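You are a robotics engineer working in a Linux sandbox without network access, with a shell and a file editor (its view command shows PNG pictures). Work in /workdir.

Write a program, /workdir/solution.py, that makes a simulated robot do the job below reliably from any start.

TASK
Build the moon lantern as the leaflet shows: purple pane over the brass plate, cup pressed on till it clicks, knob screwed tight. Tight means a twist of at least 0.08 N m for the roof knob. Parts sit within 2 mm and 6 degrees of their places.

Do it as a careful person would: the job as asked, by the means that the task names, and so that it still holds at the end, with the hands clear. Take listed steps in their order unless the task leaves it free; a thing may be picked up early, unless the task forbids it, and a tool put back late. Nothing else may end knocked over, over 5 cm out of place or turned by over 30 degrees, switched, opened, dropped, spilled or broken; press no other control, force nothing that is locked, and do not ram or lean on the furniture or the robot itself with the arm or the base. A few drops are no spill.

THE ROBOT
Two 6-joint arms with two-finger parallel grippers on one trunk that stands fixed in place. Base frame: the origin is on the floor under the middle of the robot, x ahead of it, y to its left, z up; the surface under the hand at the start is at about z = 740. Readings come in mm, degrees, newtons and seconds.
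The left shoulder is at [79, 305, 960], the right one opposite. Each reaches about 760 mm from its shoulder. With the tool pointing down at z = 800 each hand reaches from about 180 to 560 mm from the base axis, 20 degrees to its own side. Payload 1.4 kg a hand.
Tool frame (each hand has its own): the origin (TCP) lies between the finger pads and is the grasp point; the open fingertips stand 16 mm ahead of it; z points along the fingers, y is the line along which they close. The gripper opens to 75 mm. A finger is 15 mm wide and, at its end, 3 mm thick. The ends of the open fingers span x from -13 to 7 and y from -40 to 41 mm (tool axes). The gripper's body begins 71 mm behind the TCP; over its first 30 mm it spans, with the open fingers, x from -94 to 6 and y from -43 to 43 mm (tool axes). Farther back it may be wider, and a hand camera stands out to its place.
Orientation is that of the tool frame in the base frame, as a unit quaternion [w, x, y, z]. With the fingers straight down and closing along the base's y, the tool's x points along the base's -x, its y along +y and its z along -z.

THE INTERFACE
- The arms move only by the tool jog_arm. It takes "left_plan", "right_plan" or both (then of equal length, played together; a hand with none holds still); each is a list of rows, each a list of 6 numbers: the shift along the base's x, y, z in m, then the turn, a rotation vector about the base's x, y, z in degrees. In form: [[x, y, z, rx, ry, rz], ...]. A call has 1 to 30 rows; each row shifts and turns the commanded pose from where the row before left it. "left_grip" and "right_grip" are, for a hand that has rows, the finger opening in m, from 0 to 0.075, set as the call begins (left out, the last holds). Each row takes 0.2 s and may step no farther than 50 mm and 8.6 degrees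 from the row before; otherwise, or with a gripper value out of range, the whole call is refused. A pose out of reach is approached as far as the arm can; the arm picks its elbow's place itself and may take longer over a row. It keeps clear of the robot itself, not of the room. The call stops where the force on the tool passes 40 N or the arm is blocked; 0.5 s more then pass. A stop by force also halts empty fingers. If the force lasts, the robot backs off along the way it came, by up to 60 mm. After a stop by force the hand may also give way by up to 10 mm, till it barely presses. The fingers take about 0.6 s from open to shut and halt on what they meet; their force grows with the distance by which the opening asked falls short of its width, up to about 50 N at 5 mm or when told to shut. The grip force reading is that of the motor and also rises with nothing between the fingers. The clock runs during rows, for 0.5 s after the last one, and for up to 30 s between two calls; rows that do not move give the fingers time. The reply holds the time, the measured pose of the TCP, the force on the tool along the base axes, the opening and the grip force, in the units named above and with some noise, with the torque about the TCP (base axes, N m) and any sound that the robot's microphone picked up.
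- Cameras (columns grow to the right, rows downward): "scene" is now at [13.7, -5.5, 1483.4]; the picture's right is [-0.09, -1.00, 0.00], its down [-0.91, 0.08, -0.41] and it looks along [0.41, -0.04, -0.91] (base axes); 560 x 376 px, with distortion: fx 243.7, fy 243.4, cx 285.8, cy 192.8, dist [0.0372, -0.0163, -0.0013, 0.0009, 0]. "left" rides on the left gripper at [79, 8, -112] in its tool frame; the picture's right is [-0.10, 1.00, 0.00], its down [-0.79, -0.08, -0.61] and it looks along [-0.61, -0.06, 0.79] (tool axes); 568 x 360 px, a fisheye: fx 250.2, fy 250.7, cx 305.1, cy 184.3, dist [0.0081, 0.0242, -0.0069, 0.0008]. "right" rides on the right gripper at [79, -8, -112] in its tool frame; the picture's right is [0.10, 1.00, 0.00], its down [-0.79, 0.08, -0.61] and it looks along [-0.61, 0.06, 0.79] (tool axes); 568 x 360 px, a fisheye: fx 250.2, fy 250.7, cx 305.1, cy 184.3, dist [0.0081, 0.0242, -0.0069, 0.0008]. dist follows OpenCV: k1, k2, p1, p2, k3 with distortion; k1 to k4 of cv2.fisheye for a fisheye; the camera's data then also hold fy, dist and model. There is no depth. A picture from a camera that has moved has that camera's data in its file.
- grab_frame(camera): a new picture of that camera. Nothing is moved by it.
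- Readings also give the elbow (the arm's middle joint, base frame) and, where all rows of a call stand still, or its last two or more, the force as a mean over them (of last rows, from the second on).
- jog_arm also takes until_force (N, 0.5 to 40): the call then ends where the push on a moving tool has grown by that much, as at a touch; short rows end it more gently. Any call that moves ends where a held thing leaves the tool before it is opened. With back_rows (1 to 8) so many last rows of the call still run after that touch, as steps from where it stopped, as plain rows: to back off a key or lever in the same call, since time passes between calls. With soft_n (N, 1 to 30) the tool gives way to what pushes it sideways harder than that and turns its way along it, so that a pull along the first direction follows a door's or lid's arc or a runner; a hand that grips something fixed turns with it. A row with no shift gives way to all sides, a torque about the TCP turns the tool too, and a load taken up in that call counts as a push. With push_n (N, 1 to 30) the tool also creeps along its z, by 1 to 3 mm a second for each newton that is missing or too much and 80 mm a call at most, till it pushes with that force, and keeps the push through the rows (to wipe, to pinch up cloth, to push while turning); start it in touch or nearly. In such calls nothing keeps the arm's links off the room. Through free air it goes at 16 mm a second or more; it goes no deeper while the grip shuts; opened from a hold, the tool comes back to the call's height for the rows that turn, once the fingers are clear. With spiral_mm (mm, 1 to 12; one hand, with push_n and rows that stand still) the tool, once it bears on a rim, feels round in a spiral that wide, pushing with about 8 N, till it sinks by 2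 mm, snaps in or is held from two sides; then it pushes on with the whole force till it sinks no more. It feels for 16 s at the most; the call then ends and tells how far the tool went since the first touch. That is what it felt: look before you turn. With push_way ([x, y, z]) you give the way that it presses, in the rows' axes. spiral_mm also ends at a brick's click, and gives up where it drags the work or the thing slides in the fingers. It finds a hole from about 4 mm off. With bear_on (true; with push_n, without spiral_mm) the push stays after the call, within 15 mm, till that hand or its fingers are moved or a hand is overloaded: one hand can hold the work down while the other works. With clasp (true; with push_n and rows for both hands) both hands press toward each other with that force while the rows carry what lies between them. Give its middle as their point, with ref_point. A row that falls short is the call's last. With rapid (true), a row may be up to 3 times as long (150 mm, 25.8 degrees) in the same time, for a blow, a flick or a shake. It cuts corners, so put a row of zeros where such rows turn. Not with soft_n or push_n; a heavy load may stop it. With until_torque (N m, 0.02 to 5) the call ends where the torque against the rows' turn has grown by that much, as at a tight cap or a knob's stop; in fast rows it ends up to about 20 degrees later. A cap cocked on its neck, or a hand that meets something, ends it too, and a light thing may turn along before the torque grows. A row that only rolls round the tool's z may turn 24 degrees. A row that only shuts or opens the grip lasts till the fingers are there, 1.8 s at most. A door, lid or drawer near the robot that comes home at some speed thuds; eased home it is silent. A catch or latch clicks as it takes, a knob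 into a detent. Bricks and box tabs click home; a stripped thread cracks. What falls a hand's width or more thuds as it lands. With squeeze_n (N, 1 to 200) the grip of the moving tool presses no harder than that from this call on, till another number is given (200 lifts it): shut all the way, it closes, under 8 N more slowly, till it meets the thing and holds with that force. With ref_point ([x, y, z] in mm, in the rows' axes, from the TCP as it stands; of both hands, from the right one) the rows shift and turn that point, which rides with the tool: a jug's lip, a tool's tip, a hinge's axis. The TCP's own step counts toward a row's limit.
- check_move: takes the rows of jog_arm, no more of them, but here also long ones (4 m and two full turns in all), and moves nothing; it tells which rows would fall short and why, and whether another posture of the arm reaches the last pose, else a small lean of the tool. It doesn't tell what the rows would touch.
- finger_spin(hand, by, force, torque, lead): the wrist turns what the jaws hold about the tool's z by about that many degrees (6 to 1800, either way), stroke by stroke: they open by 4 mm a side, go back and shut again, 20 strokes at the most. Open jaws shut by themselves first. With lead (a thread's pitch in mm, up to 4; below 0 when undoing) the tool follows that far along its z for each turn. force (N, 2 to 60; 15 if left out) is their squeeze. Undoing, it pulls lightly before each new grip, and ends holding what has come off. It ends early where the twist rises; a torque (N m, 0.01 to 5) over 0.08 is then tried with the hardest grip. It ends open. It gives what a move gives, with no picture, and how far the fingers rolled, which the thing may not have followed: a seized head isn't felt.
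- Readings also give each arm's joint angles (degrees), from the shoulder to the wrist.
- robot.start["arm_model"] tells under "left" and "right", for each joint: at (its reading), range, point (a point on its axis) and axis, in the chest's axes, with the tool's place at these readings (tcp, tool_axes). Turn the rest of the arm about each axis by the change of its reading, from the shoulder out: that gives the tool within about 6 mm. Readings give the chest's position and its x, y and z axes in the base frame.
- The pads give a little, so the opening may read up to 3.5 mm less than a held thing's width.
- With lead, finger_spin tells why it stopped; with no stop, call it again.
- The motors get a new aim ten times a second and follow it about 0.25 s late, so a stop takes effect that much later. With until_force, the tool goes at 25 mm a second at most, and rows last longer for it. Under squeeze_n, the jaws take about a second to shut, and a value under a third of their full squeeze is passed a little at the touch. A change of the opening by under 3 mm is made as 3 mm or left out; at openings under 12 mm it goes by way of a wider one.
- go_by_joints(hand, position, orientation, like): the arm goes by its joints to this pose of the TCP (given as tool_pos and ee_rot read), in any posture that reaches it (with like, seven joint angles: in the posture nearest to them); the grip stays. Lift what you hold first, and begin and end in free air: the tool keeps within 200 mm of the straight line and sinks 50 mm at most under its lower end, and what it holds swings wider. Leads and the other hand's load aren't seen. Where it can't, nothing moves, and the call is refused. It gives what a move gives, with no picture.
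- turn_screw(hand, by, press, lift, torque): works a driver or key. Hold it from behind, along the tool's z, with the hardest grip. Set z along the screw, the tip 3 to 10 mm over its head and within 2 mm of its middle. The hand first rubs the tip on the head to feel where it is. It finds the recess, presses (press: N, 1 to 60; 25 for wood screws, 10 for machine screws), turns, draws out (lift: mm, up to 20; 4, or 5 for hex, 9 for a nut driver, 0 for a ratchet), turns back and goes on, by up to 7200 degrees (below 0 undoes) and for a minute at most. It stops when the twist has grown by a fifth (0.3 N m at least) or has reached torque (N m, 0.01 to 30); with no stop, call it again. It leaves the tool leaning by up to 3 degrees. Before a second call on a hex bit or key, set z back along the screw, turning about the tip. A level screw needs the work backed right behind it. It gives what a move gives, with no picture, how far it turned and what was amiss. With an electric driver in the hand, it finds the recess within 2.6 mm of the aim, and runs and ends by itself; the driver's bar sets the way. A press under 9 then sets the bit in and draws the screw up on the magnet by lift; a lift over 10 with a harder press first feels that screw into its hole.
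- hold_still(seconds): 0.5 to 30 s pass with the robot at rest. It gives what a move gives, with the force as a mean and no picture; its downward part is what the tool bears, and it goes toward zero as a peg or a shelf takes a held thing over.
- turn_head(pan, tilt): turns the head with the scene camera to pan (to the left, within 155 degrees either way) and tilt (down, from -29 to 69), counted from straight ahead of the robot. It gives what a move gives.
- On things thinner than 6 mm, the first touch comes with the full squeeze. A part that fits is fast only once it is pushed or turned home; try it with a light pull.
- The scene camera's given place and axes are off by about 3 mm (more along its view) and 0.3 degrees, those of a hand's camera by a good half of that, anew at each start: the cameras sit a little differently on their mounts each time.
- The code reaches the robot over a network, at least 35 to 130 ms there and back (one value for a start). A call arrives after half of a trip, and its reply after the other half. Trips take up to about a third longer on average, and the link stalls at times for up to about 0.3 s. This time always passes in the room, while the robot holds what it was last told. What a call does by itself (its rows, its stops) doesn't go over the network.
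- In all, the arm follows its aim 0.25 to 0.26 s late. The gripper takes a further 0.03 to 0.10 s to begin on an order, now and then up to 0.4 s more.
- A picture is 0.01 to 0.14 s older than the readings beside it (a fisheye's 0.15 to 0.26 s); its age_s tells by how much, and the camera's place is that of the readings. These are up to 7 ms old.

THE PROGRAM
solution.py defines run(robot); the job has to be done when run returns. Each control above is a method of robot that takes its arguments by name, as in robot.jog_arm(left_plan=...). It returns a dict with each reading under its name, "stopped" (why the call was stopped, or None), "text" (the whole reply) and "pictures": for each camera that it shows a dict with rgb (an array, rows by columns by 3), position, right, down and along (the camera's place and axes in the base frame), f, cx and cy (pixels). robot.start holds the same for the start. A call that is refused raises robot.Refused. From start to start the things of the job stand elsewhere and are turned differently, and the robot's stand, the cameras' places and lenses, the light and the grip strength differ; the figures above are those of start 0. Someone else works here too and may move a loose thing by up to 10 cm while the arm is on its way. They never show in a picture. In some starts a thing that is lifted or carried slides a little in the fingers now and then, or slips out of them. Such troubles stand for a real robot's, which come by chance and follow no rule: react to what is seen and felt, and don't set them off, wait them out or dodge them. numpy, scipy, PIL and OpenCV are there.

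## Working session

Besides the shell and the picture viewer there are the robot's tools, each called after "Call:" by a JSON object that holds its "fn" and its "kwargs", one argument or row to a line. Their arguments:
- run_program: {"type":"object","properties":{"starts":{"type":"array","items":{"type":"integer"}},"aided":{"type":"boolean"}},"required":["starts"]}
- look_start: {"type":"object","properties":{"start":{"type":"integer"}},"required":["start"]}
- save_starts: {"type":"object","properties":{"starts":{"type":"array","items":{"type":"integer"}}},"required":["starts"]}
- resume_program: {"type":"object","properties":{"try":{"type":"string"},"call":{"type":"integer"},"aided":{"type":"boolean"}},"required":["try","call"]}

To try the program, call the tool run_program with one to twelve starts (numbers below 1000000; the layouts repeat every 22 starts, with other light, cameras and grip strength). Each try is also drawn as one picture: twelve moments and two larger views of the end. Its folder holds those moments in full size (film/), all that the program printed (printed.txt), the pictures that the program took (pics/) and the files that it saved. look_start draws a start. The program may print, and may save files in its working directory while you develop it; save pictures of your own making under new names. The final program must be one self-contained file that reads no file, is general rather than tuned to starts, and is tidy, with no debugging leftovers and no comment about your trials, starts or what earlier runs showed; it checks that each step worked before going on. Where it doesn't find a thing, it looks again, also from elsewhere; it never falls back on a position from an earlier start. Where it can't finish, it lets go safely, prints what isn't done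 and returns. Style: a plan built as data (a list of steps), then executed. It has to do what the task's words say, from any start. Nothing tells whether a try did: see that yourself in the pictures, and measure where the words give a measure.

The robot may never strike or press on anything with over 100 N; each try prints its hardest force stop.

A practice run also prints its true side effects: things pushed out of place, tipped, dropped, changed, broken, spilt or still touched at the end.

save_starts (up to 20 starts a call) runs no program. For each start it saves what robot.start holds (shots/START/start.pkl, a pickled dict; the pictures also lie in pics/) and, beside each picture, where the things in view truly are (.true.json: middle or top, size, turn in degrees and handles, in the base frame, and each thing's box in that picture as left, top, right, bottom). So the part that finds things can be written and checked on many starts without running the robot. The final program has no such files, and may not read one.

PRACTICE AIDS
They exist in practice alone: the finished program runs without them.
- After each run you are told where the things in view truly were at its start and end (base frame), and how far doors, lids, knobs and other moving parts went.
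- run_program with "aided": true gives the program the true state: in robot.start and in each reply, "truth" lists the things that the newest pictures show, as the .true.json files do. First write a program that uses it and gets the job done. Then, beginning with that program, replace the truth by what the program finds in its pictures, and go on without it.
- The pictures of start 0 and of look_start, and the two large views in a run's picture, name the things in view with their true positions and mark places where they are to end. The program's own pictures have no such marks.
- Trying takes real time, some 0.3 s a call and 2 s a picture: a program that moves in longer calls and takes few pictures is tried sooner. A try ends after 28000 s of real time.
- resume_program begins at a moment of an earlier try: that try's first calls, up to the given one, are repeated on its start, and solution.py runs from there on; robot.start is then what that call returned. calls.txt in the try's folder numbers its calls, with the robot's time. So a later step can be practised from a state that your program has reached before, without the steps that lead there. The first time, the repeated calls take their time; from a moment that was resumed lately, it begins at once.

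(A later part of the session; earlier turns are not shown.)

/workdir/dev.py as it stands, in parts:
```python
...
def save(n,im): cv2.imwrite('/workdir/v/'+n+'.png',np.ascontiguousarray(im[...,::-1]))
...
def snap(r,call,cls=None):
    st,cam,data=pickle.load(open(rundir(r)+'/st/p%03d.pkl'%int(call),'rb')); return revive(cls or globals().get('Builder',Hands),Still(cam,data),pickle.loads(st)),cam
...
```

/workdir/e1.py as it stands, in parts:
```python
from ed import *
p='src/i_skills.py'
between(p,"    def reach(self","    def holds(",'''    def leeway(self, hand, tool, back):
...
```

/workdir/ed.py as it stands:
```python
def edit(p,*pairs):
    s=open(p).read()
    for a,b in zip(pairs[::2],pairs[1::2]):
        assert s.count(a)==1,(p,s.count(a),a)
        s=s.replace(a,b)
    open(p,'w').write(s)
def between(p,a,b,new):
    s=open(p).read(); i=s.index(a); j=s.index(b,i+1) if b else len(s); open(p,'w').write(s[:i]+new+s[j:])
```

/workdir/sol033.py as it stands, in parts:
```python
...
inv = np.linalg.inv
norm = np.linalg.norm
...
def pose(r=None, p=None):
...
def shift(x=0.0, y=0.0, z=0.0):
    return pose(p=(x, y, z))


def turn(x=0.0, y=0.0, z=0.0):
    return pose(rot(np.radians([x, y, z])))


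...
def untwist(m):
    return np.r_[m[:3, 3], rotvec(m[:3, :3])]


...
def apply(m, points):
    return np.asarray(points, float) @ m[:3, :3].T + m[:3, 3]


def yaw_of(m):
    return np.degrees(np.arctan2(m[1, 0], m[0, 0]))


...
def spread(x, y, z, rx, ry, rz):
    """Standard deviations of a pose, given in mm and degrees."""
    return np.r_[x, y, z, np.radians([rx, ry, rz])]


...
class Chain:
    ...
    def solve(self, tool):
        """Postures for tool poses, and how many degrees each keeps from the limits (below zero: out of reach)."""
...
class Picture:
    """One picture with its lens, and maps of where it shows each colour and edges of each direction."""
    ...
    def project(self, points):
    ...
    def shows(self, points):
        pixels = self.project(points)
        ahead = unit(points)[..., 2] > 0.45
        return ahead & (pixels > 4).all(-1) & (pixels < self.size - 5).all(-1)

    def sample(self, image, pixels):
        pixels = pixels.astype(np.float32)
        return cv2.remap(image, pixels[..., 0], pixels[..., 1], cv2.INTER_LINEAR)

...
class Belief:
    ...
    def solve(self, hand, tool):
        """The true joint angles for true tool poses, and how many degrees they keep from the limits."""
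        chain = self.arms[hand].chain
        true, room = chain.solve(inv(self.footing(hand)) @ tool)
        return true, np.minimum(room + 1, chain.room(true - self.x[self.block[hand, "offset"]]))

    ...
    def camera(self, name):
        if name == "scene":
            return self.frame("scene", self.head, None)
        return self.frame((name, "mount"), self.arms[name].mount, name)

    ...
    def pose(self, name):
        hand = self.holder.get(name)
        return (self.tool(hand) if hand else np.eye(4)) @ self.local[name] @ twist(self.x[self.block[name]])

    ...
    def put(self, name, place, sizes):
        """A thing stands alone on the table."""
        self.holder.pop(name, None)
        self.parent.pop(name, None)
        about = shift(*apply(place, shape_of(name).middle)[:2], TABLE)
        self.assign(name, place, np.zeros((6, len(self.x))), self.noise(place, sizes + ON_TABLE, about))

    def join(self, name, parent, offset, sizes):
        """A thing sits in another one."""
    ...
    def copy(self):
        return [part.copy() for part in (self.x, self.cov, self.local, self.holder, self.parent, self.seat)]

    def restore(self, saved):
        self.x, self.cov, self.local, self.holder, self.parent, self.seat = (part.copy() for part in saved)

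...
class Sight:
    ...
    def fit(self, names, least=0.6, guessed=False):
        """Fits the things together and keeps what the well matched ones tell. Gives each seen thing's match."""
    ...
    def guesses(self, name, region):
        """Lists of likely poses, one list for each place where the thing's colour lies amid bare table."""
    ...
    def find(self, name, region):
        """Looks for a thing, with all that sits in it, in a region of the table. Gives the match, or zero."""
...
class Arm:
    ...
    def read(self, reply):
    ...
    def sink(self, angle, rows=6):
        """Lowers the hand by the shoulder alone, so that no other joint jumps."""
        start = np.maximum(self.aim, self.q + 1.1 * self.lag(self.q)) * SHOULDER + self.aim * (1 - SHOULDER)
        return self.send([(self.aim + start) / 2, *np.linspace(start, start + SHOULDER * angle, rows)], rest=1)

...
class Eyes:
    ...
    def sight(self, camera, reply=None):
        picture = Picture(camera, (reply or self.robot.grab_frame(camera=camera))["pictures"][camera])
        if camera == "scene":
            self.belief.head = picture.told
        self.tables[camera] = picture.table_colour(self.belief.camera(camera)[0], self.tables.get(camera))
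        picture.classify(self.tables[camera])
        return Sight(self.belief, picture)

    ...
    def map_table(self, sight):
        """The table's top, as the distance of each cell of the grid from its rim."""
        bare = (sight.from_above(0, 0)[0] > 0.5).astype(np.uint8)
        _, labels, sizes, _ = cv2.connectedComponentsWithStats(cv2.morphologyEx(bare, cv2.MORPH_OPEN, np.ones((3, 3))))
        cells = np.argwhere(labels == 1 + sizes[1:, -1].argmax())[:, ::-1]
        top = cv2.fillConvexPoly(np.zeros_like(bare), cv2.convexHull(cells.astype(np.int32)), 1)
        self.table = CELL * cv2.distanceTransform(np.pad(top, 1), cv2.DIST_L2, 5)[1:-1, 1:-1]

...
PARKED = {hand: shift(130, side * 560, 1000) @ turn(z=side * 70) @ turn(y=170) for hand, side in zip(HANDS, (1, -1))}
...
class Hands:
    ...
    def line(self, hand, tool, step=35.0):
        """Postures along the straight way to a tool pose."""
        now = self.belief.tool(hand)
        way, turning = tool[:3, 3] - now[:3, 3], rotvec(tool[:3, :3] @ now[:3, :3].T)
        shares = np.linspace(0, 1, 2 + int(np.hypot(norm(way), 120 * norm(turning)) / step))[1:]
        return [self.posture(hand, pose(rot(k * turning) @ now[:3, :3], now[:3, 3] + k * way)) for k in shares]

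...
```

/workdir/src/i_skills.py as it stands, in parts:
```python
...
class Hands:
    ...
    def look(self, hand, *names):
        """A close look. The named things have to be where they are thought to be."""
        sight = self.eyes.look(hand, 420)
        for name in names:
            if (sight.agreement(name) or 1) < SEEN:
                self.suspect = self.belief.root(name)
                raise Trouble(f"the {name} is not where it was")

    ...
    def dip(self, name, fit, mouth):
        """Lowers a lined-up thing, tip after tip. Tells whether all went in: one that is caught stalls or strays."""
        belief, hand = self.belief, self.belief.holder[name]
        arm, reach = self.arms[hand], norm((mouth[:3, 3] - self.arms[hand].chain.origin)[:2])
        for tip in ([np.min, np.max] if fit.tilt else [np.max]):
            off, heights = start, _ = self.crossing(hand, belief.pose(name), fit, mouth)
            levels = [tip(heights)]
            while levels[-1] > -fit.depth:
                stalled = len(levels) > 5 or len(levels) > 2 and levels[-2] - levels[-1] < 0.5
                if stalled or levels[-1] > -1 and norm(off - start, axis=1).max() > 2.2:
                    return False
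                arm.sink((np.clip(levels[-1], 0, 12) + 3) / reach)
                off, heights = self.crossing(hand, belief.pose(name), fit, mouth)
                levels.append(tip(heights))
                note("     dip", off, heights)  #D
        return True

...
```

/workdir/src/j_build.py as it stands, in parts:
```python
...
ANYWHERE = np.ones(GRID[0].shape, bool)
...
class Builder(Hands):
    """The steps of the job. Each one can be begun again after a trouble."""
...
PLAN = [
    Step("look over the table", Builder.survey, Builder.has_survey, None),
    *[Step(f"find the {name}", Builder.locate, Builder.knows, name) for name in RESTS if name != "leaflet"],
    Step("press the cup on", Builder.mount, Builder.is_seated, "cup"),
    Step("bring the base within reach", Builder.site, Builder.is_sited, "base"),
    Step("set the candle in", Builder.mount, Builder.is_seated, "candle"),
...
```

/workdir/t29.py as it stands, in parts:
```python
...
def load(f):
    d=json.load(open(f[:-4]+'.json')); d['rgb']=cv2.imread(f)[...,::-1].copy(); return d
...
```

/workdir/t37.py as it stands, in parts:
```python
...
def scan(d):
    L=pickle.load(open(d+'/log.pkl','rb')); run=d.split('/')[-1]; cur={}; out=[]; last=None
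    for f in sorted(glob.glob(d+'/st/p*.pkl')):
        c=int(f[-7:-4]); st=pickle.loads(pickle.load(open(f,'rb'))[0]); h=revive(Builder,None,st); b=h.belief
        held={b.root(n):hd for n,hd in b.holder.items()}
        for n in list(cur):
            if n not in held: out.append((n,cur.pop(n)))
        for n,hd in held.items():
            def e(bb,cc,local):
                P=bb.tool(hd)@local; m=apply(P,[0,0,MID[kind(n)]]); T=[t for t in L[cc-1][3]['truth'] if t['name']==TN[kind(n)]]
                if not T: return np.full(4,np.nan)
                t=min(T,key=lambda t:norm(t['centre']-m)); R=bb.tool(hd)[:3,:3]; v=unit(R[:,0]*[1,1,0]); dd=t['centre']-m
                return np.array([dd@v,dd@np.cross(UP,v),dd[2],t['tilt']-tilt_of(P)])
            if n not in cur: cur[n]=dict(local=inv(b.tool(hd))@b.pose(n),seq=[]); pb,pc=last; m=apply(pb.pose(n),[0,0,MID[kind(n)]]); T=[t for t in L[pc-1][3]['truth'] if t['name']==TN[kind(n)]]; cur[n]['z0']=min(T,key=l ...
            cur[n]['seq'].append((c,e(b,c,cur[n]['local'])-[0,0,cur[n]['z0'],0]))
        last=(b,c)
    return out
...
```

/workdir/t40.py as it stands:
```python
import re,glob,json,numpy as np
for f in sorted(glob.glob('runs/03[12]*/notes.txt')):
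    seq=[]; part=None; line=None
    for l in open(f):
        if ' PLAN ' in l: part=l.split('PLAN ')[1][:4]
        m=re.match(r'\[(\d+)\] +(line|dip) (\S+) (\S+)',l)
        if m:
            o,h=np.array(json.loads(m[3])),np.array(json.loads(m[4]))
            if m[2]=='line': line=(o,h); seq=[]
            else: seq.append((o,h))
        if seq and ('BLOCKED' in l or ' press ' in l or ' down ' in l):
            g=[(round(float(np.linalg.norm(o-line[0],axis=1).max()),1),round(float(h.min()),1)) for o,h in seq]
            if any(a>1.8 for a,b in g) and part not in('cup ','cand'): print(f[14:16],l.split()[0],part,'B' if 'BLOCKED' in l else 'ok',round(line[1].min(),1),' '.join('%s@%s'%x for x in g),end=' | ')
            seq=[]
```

View /workdir/v/a.png

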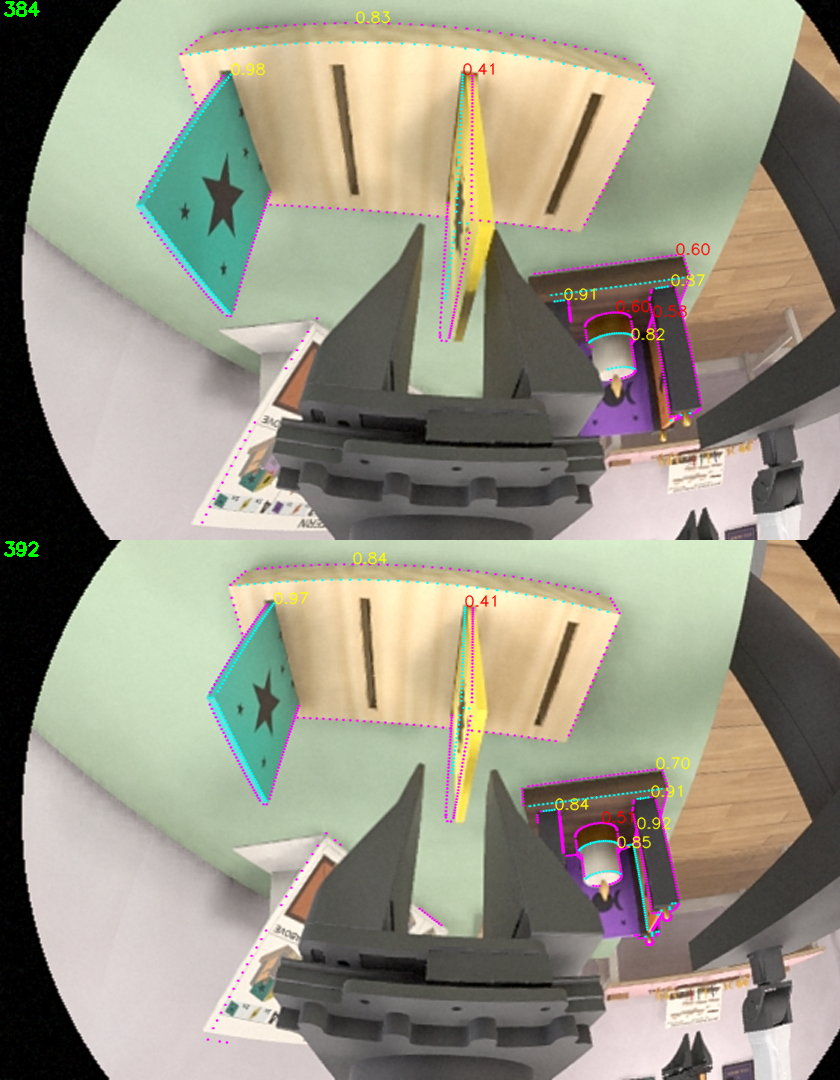

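```bash
cd /workdir && sed -i 's/runs\/03\[12\]/runs\/033/' t40.py && cat > t42.py <<'E'
import re,glob,json,sys,numpy as np
for f in sorted(glob.glob('runs/%s*/notes.txt'%sys.argv[1])):
    seq=[]; part=None; line=None
    for l in open(f):
        if ' PLAN ' in l: part=l.split('PLAN ')[1][:4]
        m=re.match(r'\[(\d+)\] +(line|dip) (\S+) (\S+)',l)
        if m:
            o,h=np.array(json.loads(m[3])),np.array(json.loads(m[4]))
            if m[2]=='line': line=(o,h); seq=[]
            else: seq.append((o,h))
        if 'BLOCKED' in l:
            print(f[14:16],l.split()[0],part,' '.join(l.split()[2:4]),'line',line[0].tolist(),line[1].min(),'dip',' '.join('%.1f@%.1f'%(np.linalg.norm(o-line[0],axis=1).max(),h.min()) for o,h in seq),l.split()[4][-8:] if len(l.split())>4 else '')
E
python t42.py 033; cat t36.py
```

```text
49 [154] post 0.0 0.0 line [[0.2, -0.6]] 6.9 dip 0.8@-1.6 0.5@-1.7 /-177/3)
49 [193] post 0.0 0.0 line [[0.4, -0.0]] 5.5 dip 0.8@-1.7 0.7@-1.7 821/3/2)
49 [200] post 0.0 0.0 line [[0.2, 0.7]] 4.8 dip 0.5@-1.2 0.7@-1.5 821/3/2)
49 [207] post 1.5 0.0 line [[0.0, -0.5]] 6.2 dip 0.7@-1.3 0.6@-1.8 821/3/2)
49 [215] post -1.5 0.0 line [[0.1, -0.6]] 5.1 dip 0.6@0.0 1.5@-1.4 1.7@-1.7 821/3/2)
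49 [269] post 0.0 0.0 line [[-0.0, 0.5]] 5.5 dip 0.6@-2.0 1.1@-2.3 1/-88/2)
49 [274] post 0.0 0.0 line [[-0.4, 0.5]] 3.6 dip 0.9@-1.9 0.8@-2.4 1/-88/2)
49 [280] post 1.5 0.0 line [[-0.0, 0.5]] 3.2 dip 0.1@-0.8 1.3@-1.5 1.4@-1.9 2/-87/1)
52 [325] teal 0.0 0.0 line [[0.1, -0.2], [-0.3, -0.2]] 4.6 dip 0.7@-0.7 0.8@-5.5 1.6@-8.8 5/-97/7)
55 [110] post 0.0 0.0 line [[-0.8, 0.2]] 5.1 dip 0.4@-1.9 0.6@-2.2 1/-98/2)
55 [151] post 0.0 0.0 line [[-0.5, 0.1]] 5.9 dip 0.6@-2.5 1.1@-2.9 22/81/1)
56 [136] post 0.0 0.0 line [[0.0, 0.1]] 4.3 dip 1.3@-2.0 1.0@-2.2 /-179/1)
56 [141] post 0.0 0.0 line [[0.1, 0.4]] 4.8 dip 0.7@-2.1 0.5@-2.4 /-179/1)
56 [172] post 0.0 0.0 line [[-0.2, 0.7]] 5.6 dip 1.7@-2.4 1.1@-2.7 821/1/1)
56 [206] post 0.0 0.0 line [[-0.6, 0.2]] 5.8 dip 0.9@-2.1 1.2@-2.4 1/-89/2)
56 [238] post 0.0 0.0 line [[0.6, -0.4]] 6.3 dip 0.4@-2.7 0.9@-2.9 21/91/1)
58 [89] post 0.0 0.0 line [[-0.8, -0.7]] 5.1 dip 0.6@-1.5 1.1@-1.9 1/-90/2)
60 [203] post 0.0 0.0 line [[0.6, 0.7]] 3.9 dip 0.7@-1.6 0.8@-1.9 1/-11/1)
# in-hand pose of a held post from truth: tilt of post vs tool pitch reading
from dev import *
L=pickle.load(open(rundir(sys.argv[1])+'/log.pkl','rb')); hd={'l':'left','r':'right'}[sys.argv[4]]
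for c,n,kw,r in L[int(sys.argv[2])-1:int(sys.argv[3])]:
    if 'time_s' not in r or n!='jog_arm': continue
    p=np.array(r[hd+'_tool_pos']); R=q2R(r[hd+'_ee_rot'])
    T=sorted([t for t in r.get('truth',[]) if 'post' in t['name'] and 'holder' not in t['name']],key=lambda t:norm(np.array(t['centre'])-p))[:1]
    print(c,len(kw.get(hd+'_plan',[])),'lean %.1f'%(180-np.degrees(np.arccos(R[2,2]))),'w',r[hd+'_width'],[(np.round(np.array(t['centre'])-p).astype(int).tolist(),t['centre'][2],t['yaw'],t['tilt']) for t in T])
```

```bash
cd /workdir && cat > e3.py <<'E'
from ed import *
p='src/i_skills.py'
edit(p,'''        sight = self.eyes.look(hand, 420)
        for name in names:
''','''        sight = self.eyes.look(hand, 420, doubted=[name for name in names if name in self.belief.parent])
        for name in names:
''','''                    return False
                arm.sink(''','''                    return levels[-1] < -1 and not fit.tilt  # a push may yet take it down the chamfer
                arm.sink(''')
E
python e3.py; cat > t43.py <<'E'
from dev import *
note=print
import builtins
for c in (378,380,382,384,390,392,398,400):
    h,cam=snap('033_start49',c); b=h.belief; r=lambda: np.round(untwist(inv(b.pose('pane rack')@b.seat['yellow'][0])@b.pose('yellow'))*[1,1,1,57,57,57],1)
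    r0=r(); S=h.eyes.look(cam,420,doubted=['yellow']); print(c,r0,r(),round(S.matches['yellow'],2))
E
python t43.py; grep -A12 "NUDGE pane" runs/033_start49/notes.txt | cut -c1-150; grep "yellow" runs/033_start49/notes.txt | head -8 | cut -c1-150
```

```text
     SHIFTED yellow 0.45 0.97
378 [-0.6 -1.   0.  -1.   0.  -0.1] [-1.1 -0.6  0.7 -4.3  0.2 -0.2] 0.97
     SHIFTED yellow 0.47 0.97
380 [-0.6 -1.  -0.  -1.   0.  -0.2] [-0.9 -0.9  0.5 -4.5  0.2 -0.2] 0.97
     SHIFTED yellow 0.42 0.95
382 [-0.6 -1.  -0.  -1.   0.  -0.1] [-1.4 -0.8  0.7 -4.4  0.4 -0.3] 0.95
     SHIFTED yellow 0.41 0.85
384 [-0.6 -1.  -0.  -1.   0.  -0.2] [-1.   0.3 -3.1 -4.2  1.8  0.8] 0.85
     SHIFTED yellow 0.45 0.95
390 [-0.6 -1.   0.  -1.   0.  -0.1] [-1.8 -1.1  1.1 -4.3  0.4 -0.2] 0.95
     SHIFTED yellow 0.41 0.96
392 [-0.5 -1.   0.  -1.   0.  -0.1] [-1.1 -1.   0.4 -4.3  0.3 -0.1] 0.96
     SHIFTED yellow 0.43 0.96
398 [-0.5 -1.   0.  -1.   0.  -0.1] [-1.3 -1.   0.9 -4.2  0.2  0. ] 0.96
     SHIFTED yellow 0.44 0.97
400 [-0.5 -1.   0.  -1.   0.  -0.1] [-0.8 -1.   1.  -4.3  0.  -0.2] 0.97
[293] NUDGE pane rack 7.34 [0.2,20.0,-0.0,0.0,0.0,-22.9]
[293] travel left [130.0,560.0,1000.0] 1 0
[294] travel right [475.0,-268.0,881.0] 1 0
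[296] pick yellow [-1.8,0.5,2.6]
[299]   at [1.2,0.5,-0.3]
[301]   width 3.0
[314]   slid [3.7,-7.7,0.2,0.0,-0.1,1.5]
[314] PLAN purple 2.04 right 20.0
[314] travel right [507.0,-278.0,882.0] 2 0
[316] pick purple [1.2,-1.7,2.7]
[319]   at [0.2,1.9,-0.6]
[321]   width 3.0
[323]      low: yellow 0.44(0.8)
[296] pick yellow [-1.8,0.5,2.6]
[323]      low: yellow 0.44(0.8)
[350]      low: yellow 0.34(0.8)
[352]      low: yellow 0.31(0.8)
[354]      low: yellow 0.29(0.8)
[357]      low: yellow 0.32(0.8)
[376] PLAN yellow 2.21 right 20.0
[378] pick yellow [6.6,-0.7,2.2]
```

```bash
cd /workdir; grep -B6 -A6 TROUBLE runs/033_start58/notes.txt | cut -c1-160
```

```text
[348] pick roof [-0.2,4.1,-2.5]
[353]   at [2.2,-1.2,-0.8]
[354]   at [0.0,-0.6,-1.6]
[356]   width 27.6
[358] travel right [353.0,52.0,950.0] 3 0
[359]    >> jog_arm ['stopped in row 6 (right hand): the held thing left the tool; the commanded pose is now the measured one']
[359] TROUBLE the right arm was held up (stopped in row 6 (right hand): the held thing left the tool; the commanded pose is now the measured one) 
[361] travel right [130.0,-560.0,1000.0] 1 0
[364] RECOVER {'pane rack': 0.65, 'post rack': 0.83, 'base': 0.81, 'knob': 0.94} None
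[364] ==== MARK put the roof on cpu 78
[366] LOCATED roof scene [485.8,-117.7,773.3]
[366] ==== MARK find the roof cpu 79
[366] PLAN roof 2.31 right 20.0
```

View /workdir/runs/033_start55/film.png

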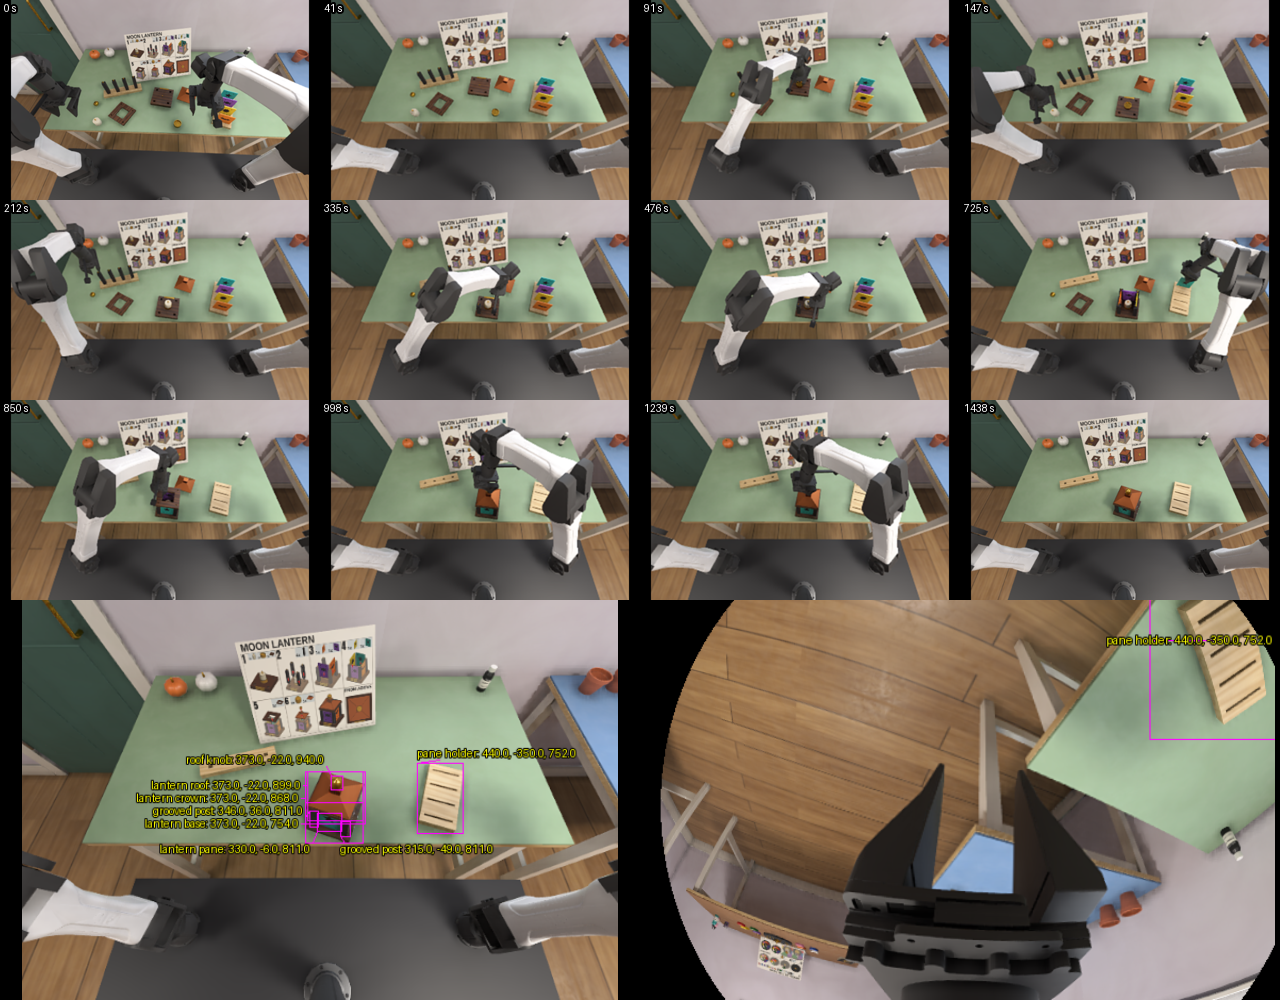

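```bash
cd /workdir && cat > t44.py <<'E'
from dev import *
ims=[]; seen=set()
for d in sorted(glob.glob('runs/03[123]*')):
    k=int(d.split('start')[1])%22
    if k in seen: continue
    seen.add(k); run=d.split('/')[-1]; best=None
    for f in sorted(glob.glob(d+'/st/p*.pkl'))[1:14]:
        h,cam=snap(run,int(f[-7:-4])); b=h.belief
        if 'leaflet' not in b.local: continue
        p=Picture(cam,pickle.load(open(f,'rb'))[2]); P=b.pose('leaflet')
        if P[0,0]<0: P=P@turn(z=180)
        u,v=np.meshgrid(np.linspace(210,-210,380),np.linspace(1,0,270)); pts=apply(inv(b.camera(cam)[0])@P,np.dstack([-67+134*v,u,272*v]))
        px=p.project(pts); sc=p.shows(pts).mean()**6*norm(px[0,0]-px[-1,-1])*(cam=='scene' or .01)
        if best is None or sc>best[0]: best=(sc,p.sample(p.rgb,px))
    im=np.ascontiguousarray(best[1][:,130:]); cv2.putText(im,str(k),(3,15),0,.6,(255,0,0),2); ims.append(im)
while len(ims)%6: ims.append(ims[0]*0)
save('a',np.vstack([np.hstack(ims[i:i+6]) for i in range(0,len(ims),6)]))
E
python t44.py
```

```text
(no output)
```

View /workdir/v/a.png

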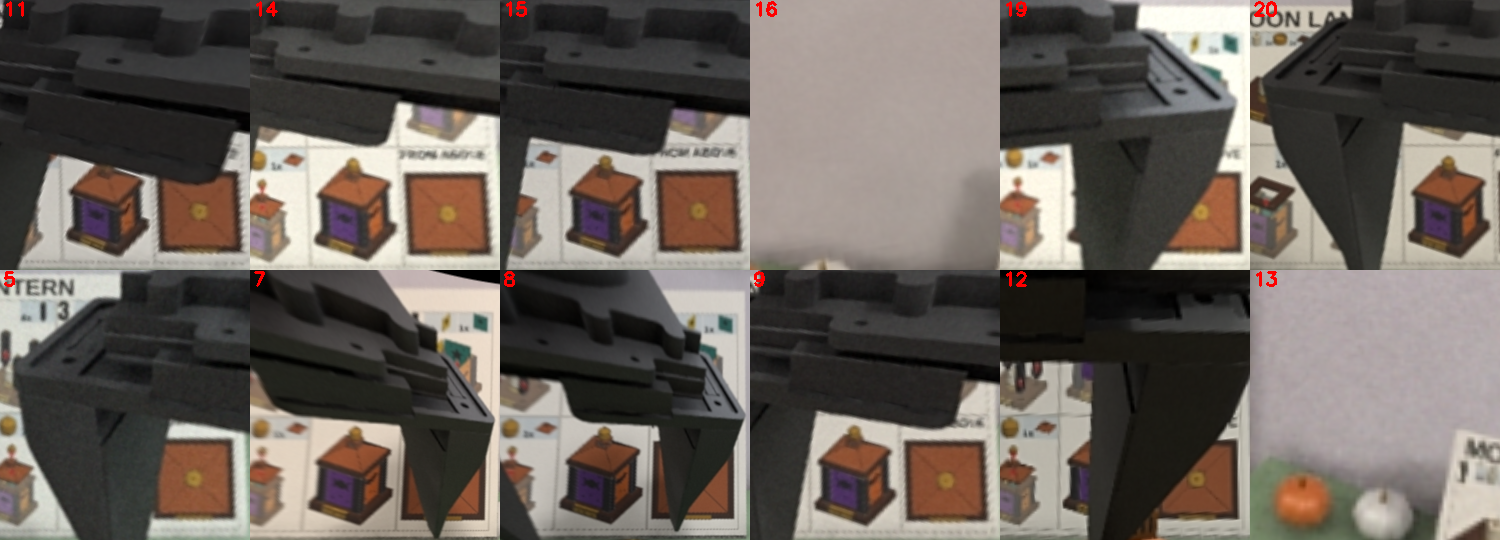

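```bash
cd /workdir && cat > t44.py <<'E'
from dev import *
ims=[]; seen=set()
for d in sorted(glob.glob('runs/03[123]*')):
    k=int(d.split('start')[1])%22
    if k in seen: continue
    seen.add(k); run=d.split('/')[-1]; fs=sorted(glob.glob(d+'/st/p*.pkl'))
    b=snap(run,int(fs[5][-7:-4]))[0].belief; p=Picture('scene',pickle.load(open(fs[0],'rb'))[2]); b.head=p.told; P=b.pose('leaflet')
    u,v=np.meshgrid(np.linspace(210,-210,380),np.linspace(1,0,270)); pts=apply(inv(b.camera('scene')[0])@P,np.dstack([-67+134*v,u,272*v]))
    im=np.ascontiguousarray(p.sample(p.rgb,p.project(pts))[:170,150:]); cv2.putText(im,str(k),(3,165),0,.6,(255,0,0),2); ims.append(im)
while len(ims)%6: ims.append(ims[0]*0)
save('a',np.vstack([np.hstack(ims[i:i+6]) for i in range(0,len(ims),6)]))
E
python t44.py
```

```text
(no output)
```

View /workdir/v/a.png

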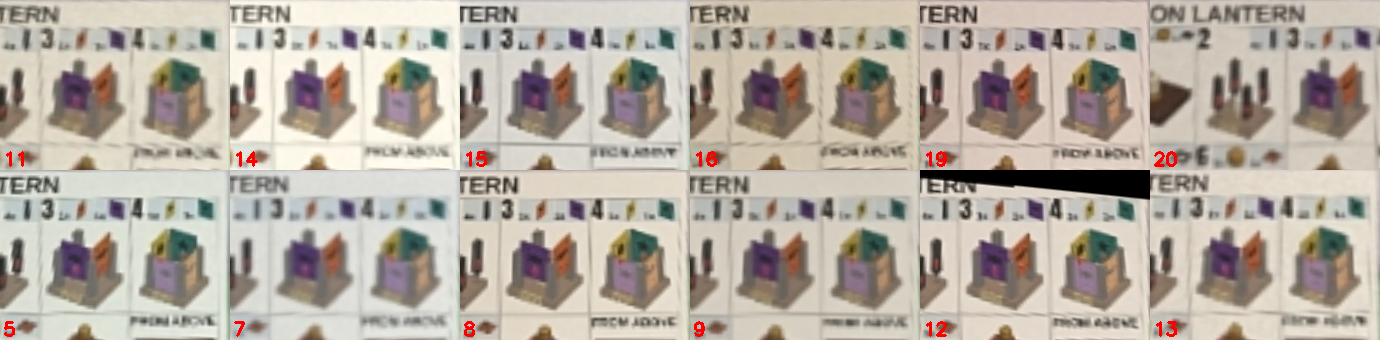

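```bash
cd /workdir && cat t28.py | head -20; cat dev.py | head -50
```

```text
# discovery from parked scene pictures of earlier runs
from dev import *
import json
class R0:
    def __init__(s,st): s.start=st
def load(f):
    d=json.load(open(f[:-4]+'.json')); d['rgb']=cv2.imread(f)[...,::-1].copy(); return d
dirs=sorted(glob.glob('runs/007_start*'))+sorted(glob.glob('runs/028_start*'))+sorted(glob.glob('runs/029_start*'))
for d in dirs if len(sys.argv)<2 else [rundir(a) for a in sys.argv[1:]]:
    k=int(d.split('start')[-1]); st=pickle.load(open(f'shots/{k%22}/start.pkl','rb')); h=Builder(R0(st)); b=h.belief
    for a in h.arms.values(): a.q=a.aim=b.solve(a.hand,PARKED[a.hand])[0]
    f=sorted(glob.glob(d+'/pics/*scene.png'))[1]; log=pickle.load(open(d+'/log.pkl','rb'))
    tr=next(r for r in (x[1] if '007' in d else x[-1] for x in log) if isinstance(r,dict) and len(r.get('truth',[]))>12)['truth']; TP=true_poses(tr)
    S=h.eyes.sight('scene',{'pictures':{'scene':load(f)}}); h.eyes.map_table(S); o=[]; t=time.time()
    for n in RESTS:
        ok=h.eyes.discover(S,n,ANYWHERE)
        if n!='leaflet' or not ok: o.append('%s:%s'%(n[:4],'MISSING' if not ok else '%d'%norm(b.middle(n)-apply(TP[n],shape_of(n).middle)) if n in TP else '?'))
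    m=S.fit([n for n in b.local if n!='leaflet'])
    print(d[5:],'%.1fs'%(time.time()-t),' '.join(o),'order',''.join(n[0] for n in sorted(PANES,key=lambda n:b.pose(n)[0,3])),'min',min(m,key=m.get),round(min(m.values()),2))
import glob,pickle,sys,time,io,contextlib,json
for f in sorted(glob.glob('/workdir/src/*.py')): exec(compile(open(f).read(),f,'exec'))
_l0,_s0=Eyes.look,Eyes.sight
exec(open('/workdir/devhead.py').read()); Eyes.look,Eyes.sight=_l0,_s0
def note(*a): print(*[np.round(x,1).tolist() if isinstance(x,np.ndarray) else round(x,2) if isinstance(x,float) else x for x in a])
np.set_printoptions(precision=2,suppress=True,linewidth=220)
def save(n,im): cv2.imwrite('/workdir/v/'+n+'.png',np.ascontiguousarray(im[...,::-1]))
def rundir(r): return glob.glob(f'/workdir/runs/{r}*')[0]
def true_poses(truth):
    out={}; posts=[]; panes=[]
    for t in truth:
        n=t['name']; x,y,z=t['centre']; Y=turn(z=t['yaw'])
        if n=='roof knob': out['knob']=shift(x,y,z)@Y@turn(y=t['tilt'])@shift(z=-17.5)
        elif n=='grooved post': posts.append(shift(x,y,z-49)@Y)
        elif n=='lantern pane': panes.append(shift(x,y,z)@Y@turn(x=1)@shift(z=-49))
        elif n.split()[0] in('lantern','battery','candle','pane','post'): out[{'lantern base':'base','battery candle':'candle','lantern crown':'crown','lantern roof':'roof','candle cup':'cup','pane holder':'pane rack','post holder':'post rack'}[n]]=shift(x,y,t['foot_top_z'][0])@Y
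    if len(posts)==4: out.update({f'post {i+1}':p for i,p in enumerate(posts)})
    if len(panes)==4: out.update(zip(('purple','orange','teal','yellow'),panes))
    return out
def q2R(q): return Rotation.from_quat([q[1],q[2],q[3],q[0]]).as_matrix()
def overlay(sight,names=None,s=2,matches={}):
    p=sight.picture; b=sight.belief; im=cv2.resize((255*(p.rgb/255.)**.75).astype(np.uint8),None,fx=s,fy=s,interpolation=cv2.INTER_CUBIC); back=inv(b.camera(p.camera)[0])
    for n,o in sight.outlines(names or list(b.local)).items():
        u=(p.project(apply(back@b.pose(n),o.points))+.5)*s-.5
        for q,r in zip(u,o.rim): cv2.circle(im,tuple(np.round(q*16).astype(int)),10,(255,0,255) if r else (0,255,255),-1,cv2.LINE_AA,4)
        if n in matches: cv2.putText(im,'%.2f'%matches[n],tuple(u[u[:,1].argmin()].astype(int)),0,.5,(255,255,0) if matches[n]>.6 else (255,0,0),1,cv2.LINE_AA)
    return im
class Still:
    def __init__(s,cam,data): s.r={'pictures':{cam:data}}
    def grab_frame(s,camera): return s.r
def snap(r,call,cls=None):
    st,cam,data=pickle.load(open(rundir(r)+'/st/p%03d.pkl'%int(call),'rb')); return revive(cls or globals().get('Builder',Hands),Still(cam,data),pickle.loads(st)),cam
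def marked(r,call): return revive(globals().get('Builder',Hands),None,pickle.load(open(rundir(r)+'/st/m%03d.pkl'%int(call),'rb')))
def upgrade(b):
    # old snapshot -> present state layout
    n=Belief(b.arms)
    if n.block==b.block: return
    old=np.concatenate([np.arange(len(b.x))[s] for k,s in b.block.items() if k in n.block]); new=np.concatenate([np.arange(len(n.x))[n.block[k]] for k in b.block if k in n.block])
    n.x[new]=b.x[old]; n.cov[np.ix_(new,new)]=b.cov[np.ix_(old,old)]; b.x,b.cov,b.block,b.sizes=n.x,n.cov,n.block,n.sizes
_rv=revive
def revive(*a):
    h=_rv(*a); upgrade(h.belief); return h
```

```bash
cd /workdir && cat > t45.py <<'E'
# leaflet discovery overlays
from dev import *
class R0:
    def __init__(s,st): s.start=st
def load(f):
    d=json.load(open(f[:-4]+'.json')); d['rgb']=cv2.imread(f)[...,::-1].copy(); return d
ims=[]; out=[]
for d in sorted(glob.glob('runs/007_start*'))+sorted(glob.glob('runs/03[123]_start*')):
    k=int(d.split('start')[-1]); st=pickle.load(open(f'shots/{k%22}/start.pkl','rb')); h=Builder(R0(st)); b=h.belief
    for a in h.arms.values(): a.q=a.aim=b.solve(a.hand,PARKED[a.hand])[0]
    f=sorted(glob.glob(d+'/pics/*scene.png'))[1]
    S=h.eyes.sight('scene',{'pictures':{'scene':load(f)}}); h.eyes.map_table(S); m=S.find('leaflet',ANYWHERE&(h.eyes.table>0))
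    im=S.picture.rgb.copy()
    if m:
        P=b.pose('leaflet'); px=S.picture.project(apply(inv(b.camera('scene')[0])@P,np.array([[-67,210,0],[-67,-210,0],[67,-210,272],[67,210,272]])))
        cv2.polylines(im,[np.rint(px).astype(np.int32)],True,(255,0,255)); out.append('%d:%d,%d,%d/%.2f'%(k,*P[:2,3],yaw_of(P),m))
    im=np.ascontiguousarray(im[:140,160:400]); cv2.putText(im,str(k),(3,135),0,.6,(255,0,0),2); ims.append(im)
while len(ims)%6: ims.append(ims[0]*0)
save('a',np.vstack([np.hstack(ims[i:i+6]) for i in range(0,len(ims),6)])); print(' '.join(out))
E
python t45.py
```

```text
22:661,-170,16/0.87 23:693,19,2/0.92 24:656,-72,5/0.91 25:710,73,3/0.74 26:739,-77,5/0.90 27:759,174,4/0.93 28:755,112,-7/0.80 29:812,57,-5/0.90 30:755,58,-1/0.94 31:735,69,1/0.92 32:716,12,-3/0.92 33:771,52,12/0.92 36:691,18,3/0.81 37:720,24,1/0.92 38:812,-66,-12/0.94 41:734,-53,9/0.86 42:672,175,-2/0.81 49:750,172,3/0.84 51:813,65,-5/0.91 52:759,63,-1/0.93 53:739,67,1/0.92 56:846,-106,11/0.91 57:719,76,4/0.92 49:753,173,3/0.88 52:759,63,-1/0.94 55:778,45,12/0.87 56:848,-106,11/0.92 58:684,15,3/0.94 60:816,-59,-12/0.93
```

View /workdir/v/a.png

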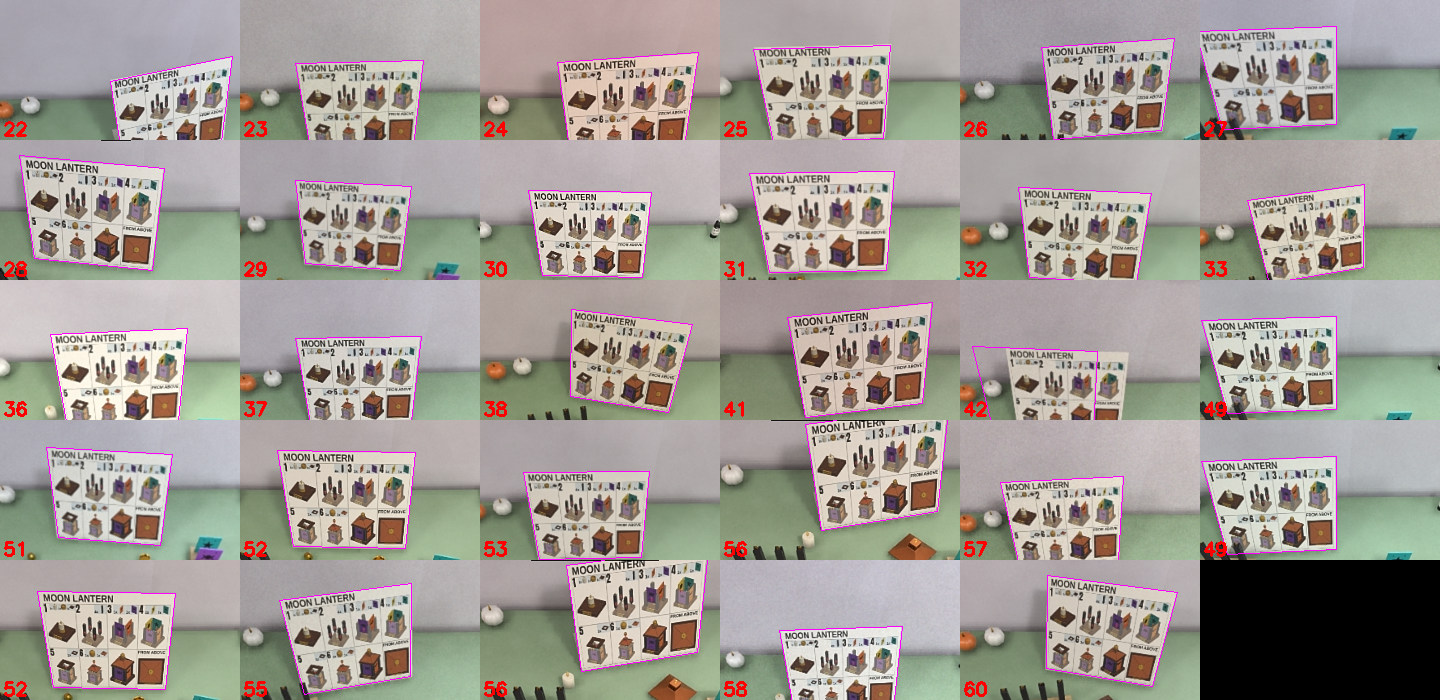

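```bash
cd /workdir && cat > t46.py <<'E'
from dev import *
exec(open('t45.py').read().split("ims=[]")[0])
for k,d in ((42,'runs/031_start42'),(25,'runs/007_start25'),(28,'runs/007_start28')):
    st=pickle.load(open(f'shots/{k%22}/start.pkl','rb')); h=Builder(R0(st)); b=h.belief
    for a in h.arms.values(): a.q=a.aim=b.solve(a.hand,PARKED[a.hand])[0]
    S=h.eyes.sight('scene',{'pictures':{'scene':load(sorted(glob.glob(d+'/pics/*scene.png'))[1])}}); h.eyes.map_table(S); sv=b.copy()
    for G in S.guesses('leaflet',ANYWHERE&(h.eyes.table>0)):
        o=[]
        for P in G+[G[0]@shift(y=y) for y in(-120,-60,60,120)]:
            b.restore(sv); b.put('leaflet',P,spread(20,20,0,0,0,5)); m=S.fit(['leaflet'],.4,guessed=True).get('leaflet',0); Q=b.pose('leaflet'); o.append('%d,%d,%d>%d,%d,%d/%.2f'%(*P[:2,3],yaw_of(P),*Q[:2,3],yaw_of(Q),m))
        print(k,' '.join(o)); b.restore(sv); break
E
python t46.py
```

```text
42 668,172,-10>672,175,-2/0.81 688,216,-40>762,237,-35/0.52 700,176,-29>676,181,-5/0.68 656,168,0>671,174,-2/0.80 668,160,-20>672,175,-2/0.81 647,53,-10>668,68,-3/0.89 657,112,-10>668,69,-3/0.89 678,231,-10>672,176,-2/0.81 688,290,-10>678,275,-3/0.72
25 876,380,-20>896,360,-22/0.44 824,244,0>843,275,-5/0.43 824,256,-10>850,266,-12/0.44 876,380,-29>900,357,-25/0.47 860,-72,10>877,-65,4/0.41 756,244,-40>803,244,-34/0.48 864,-68,20>877,-61,14/0.42 834,267,-20>850,264,-15/0.45 855,323,-20>855,353,-24/0.42 896,436,-20>895,366,-20/0.43 917,492,-20>951,521,-17/0.47
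28 936,720,0>1031,689,5/0.56 936,600,0>1020,578,-3/0.56 936,660,0>1041,645,1/0.57 936,780,0>1040,763,0/0.47 936,840,0>1024,794,3/0.46
```

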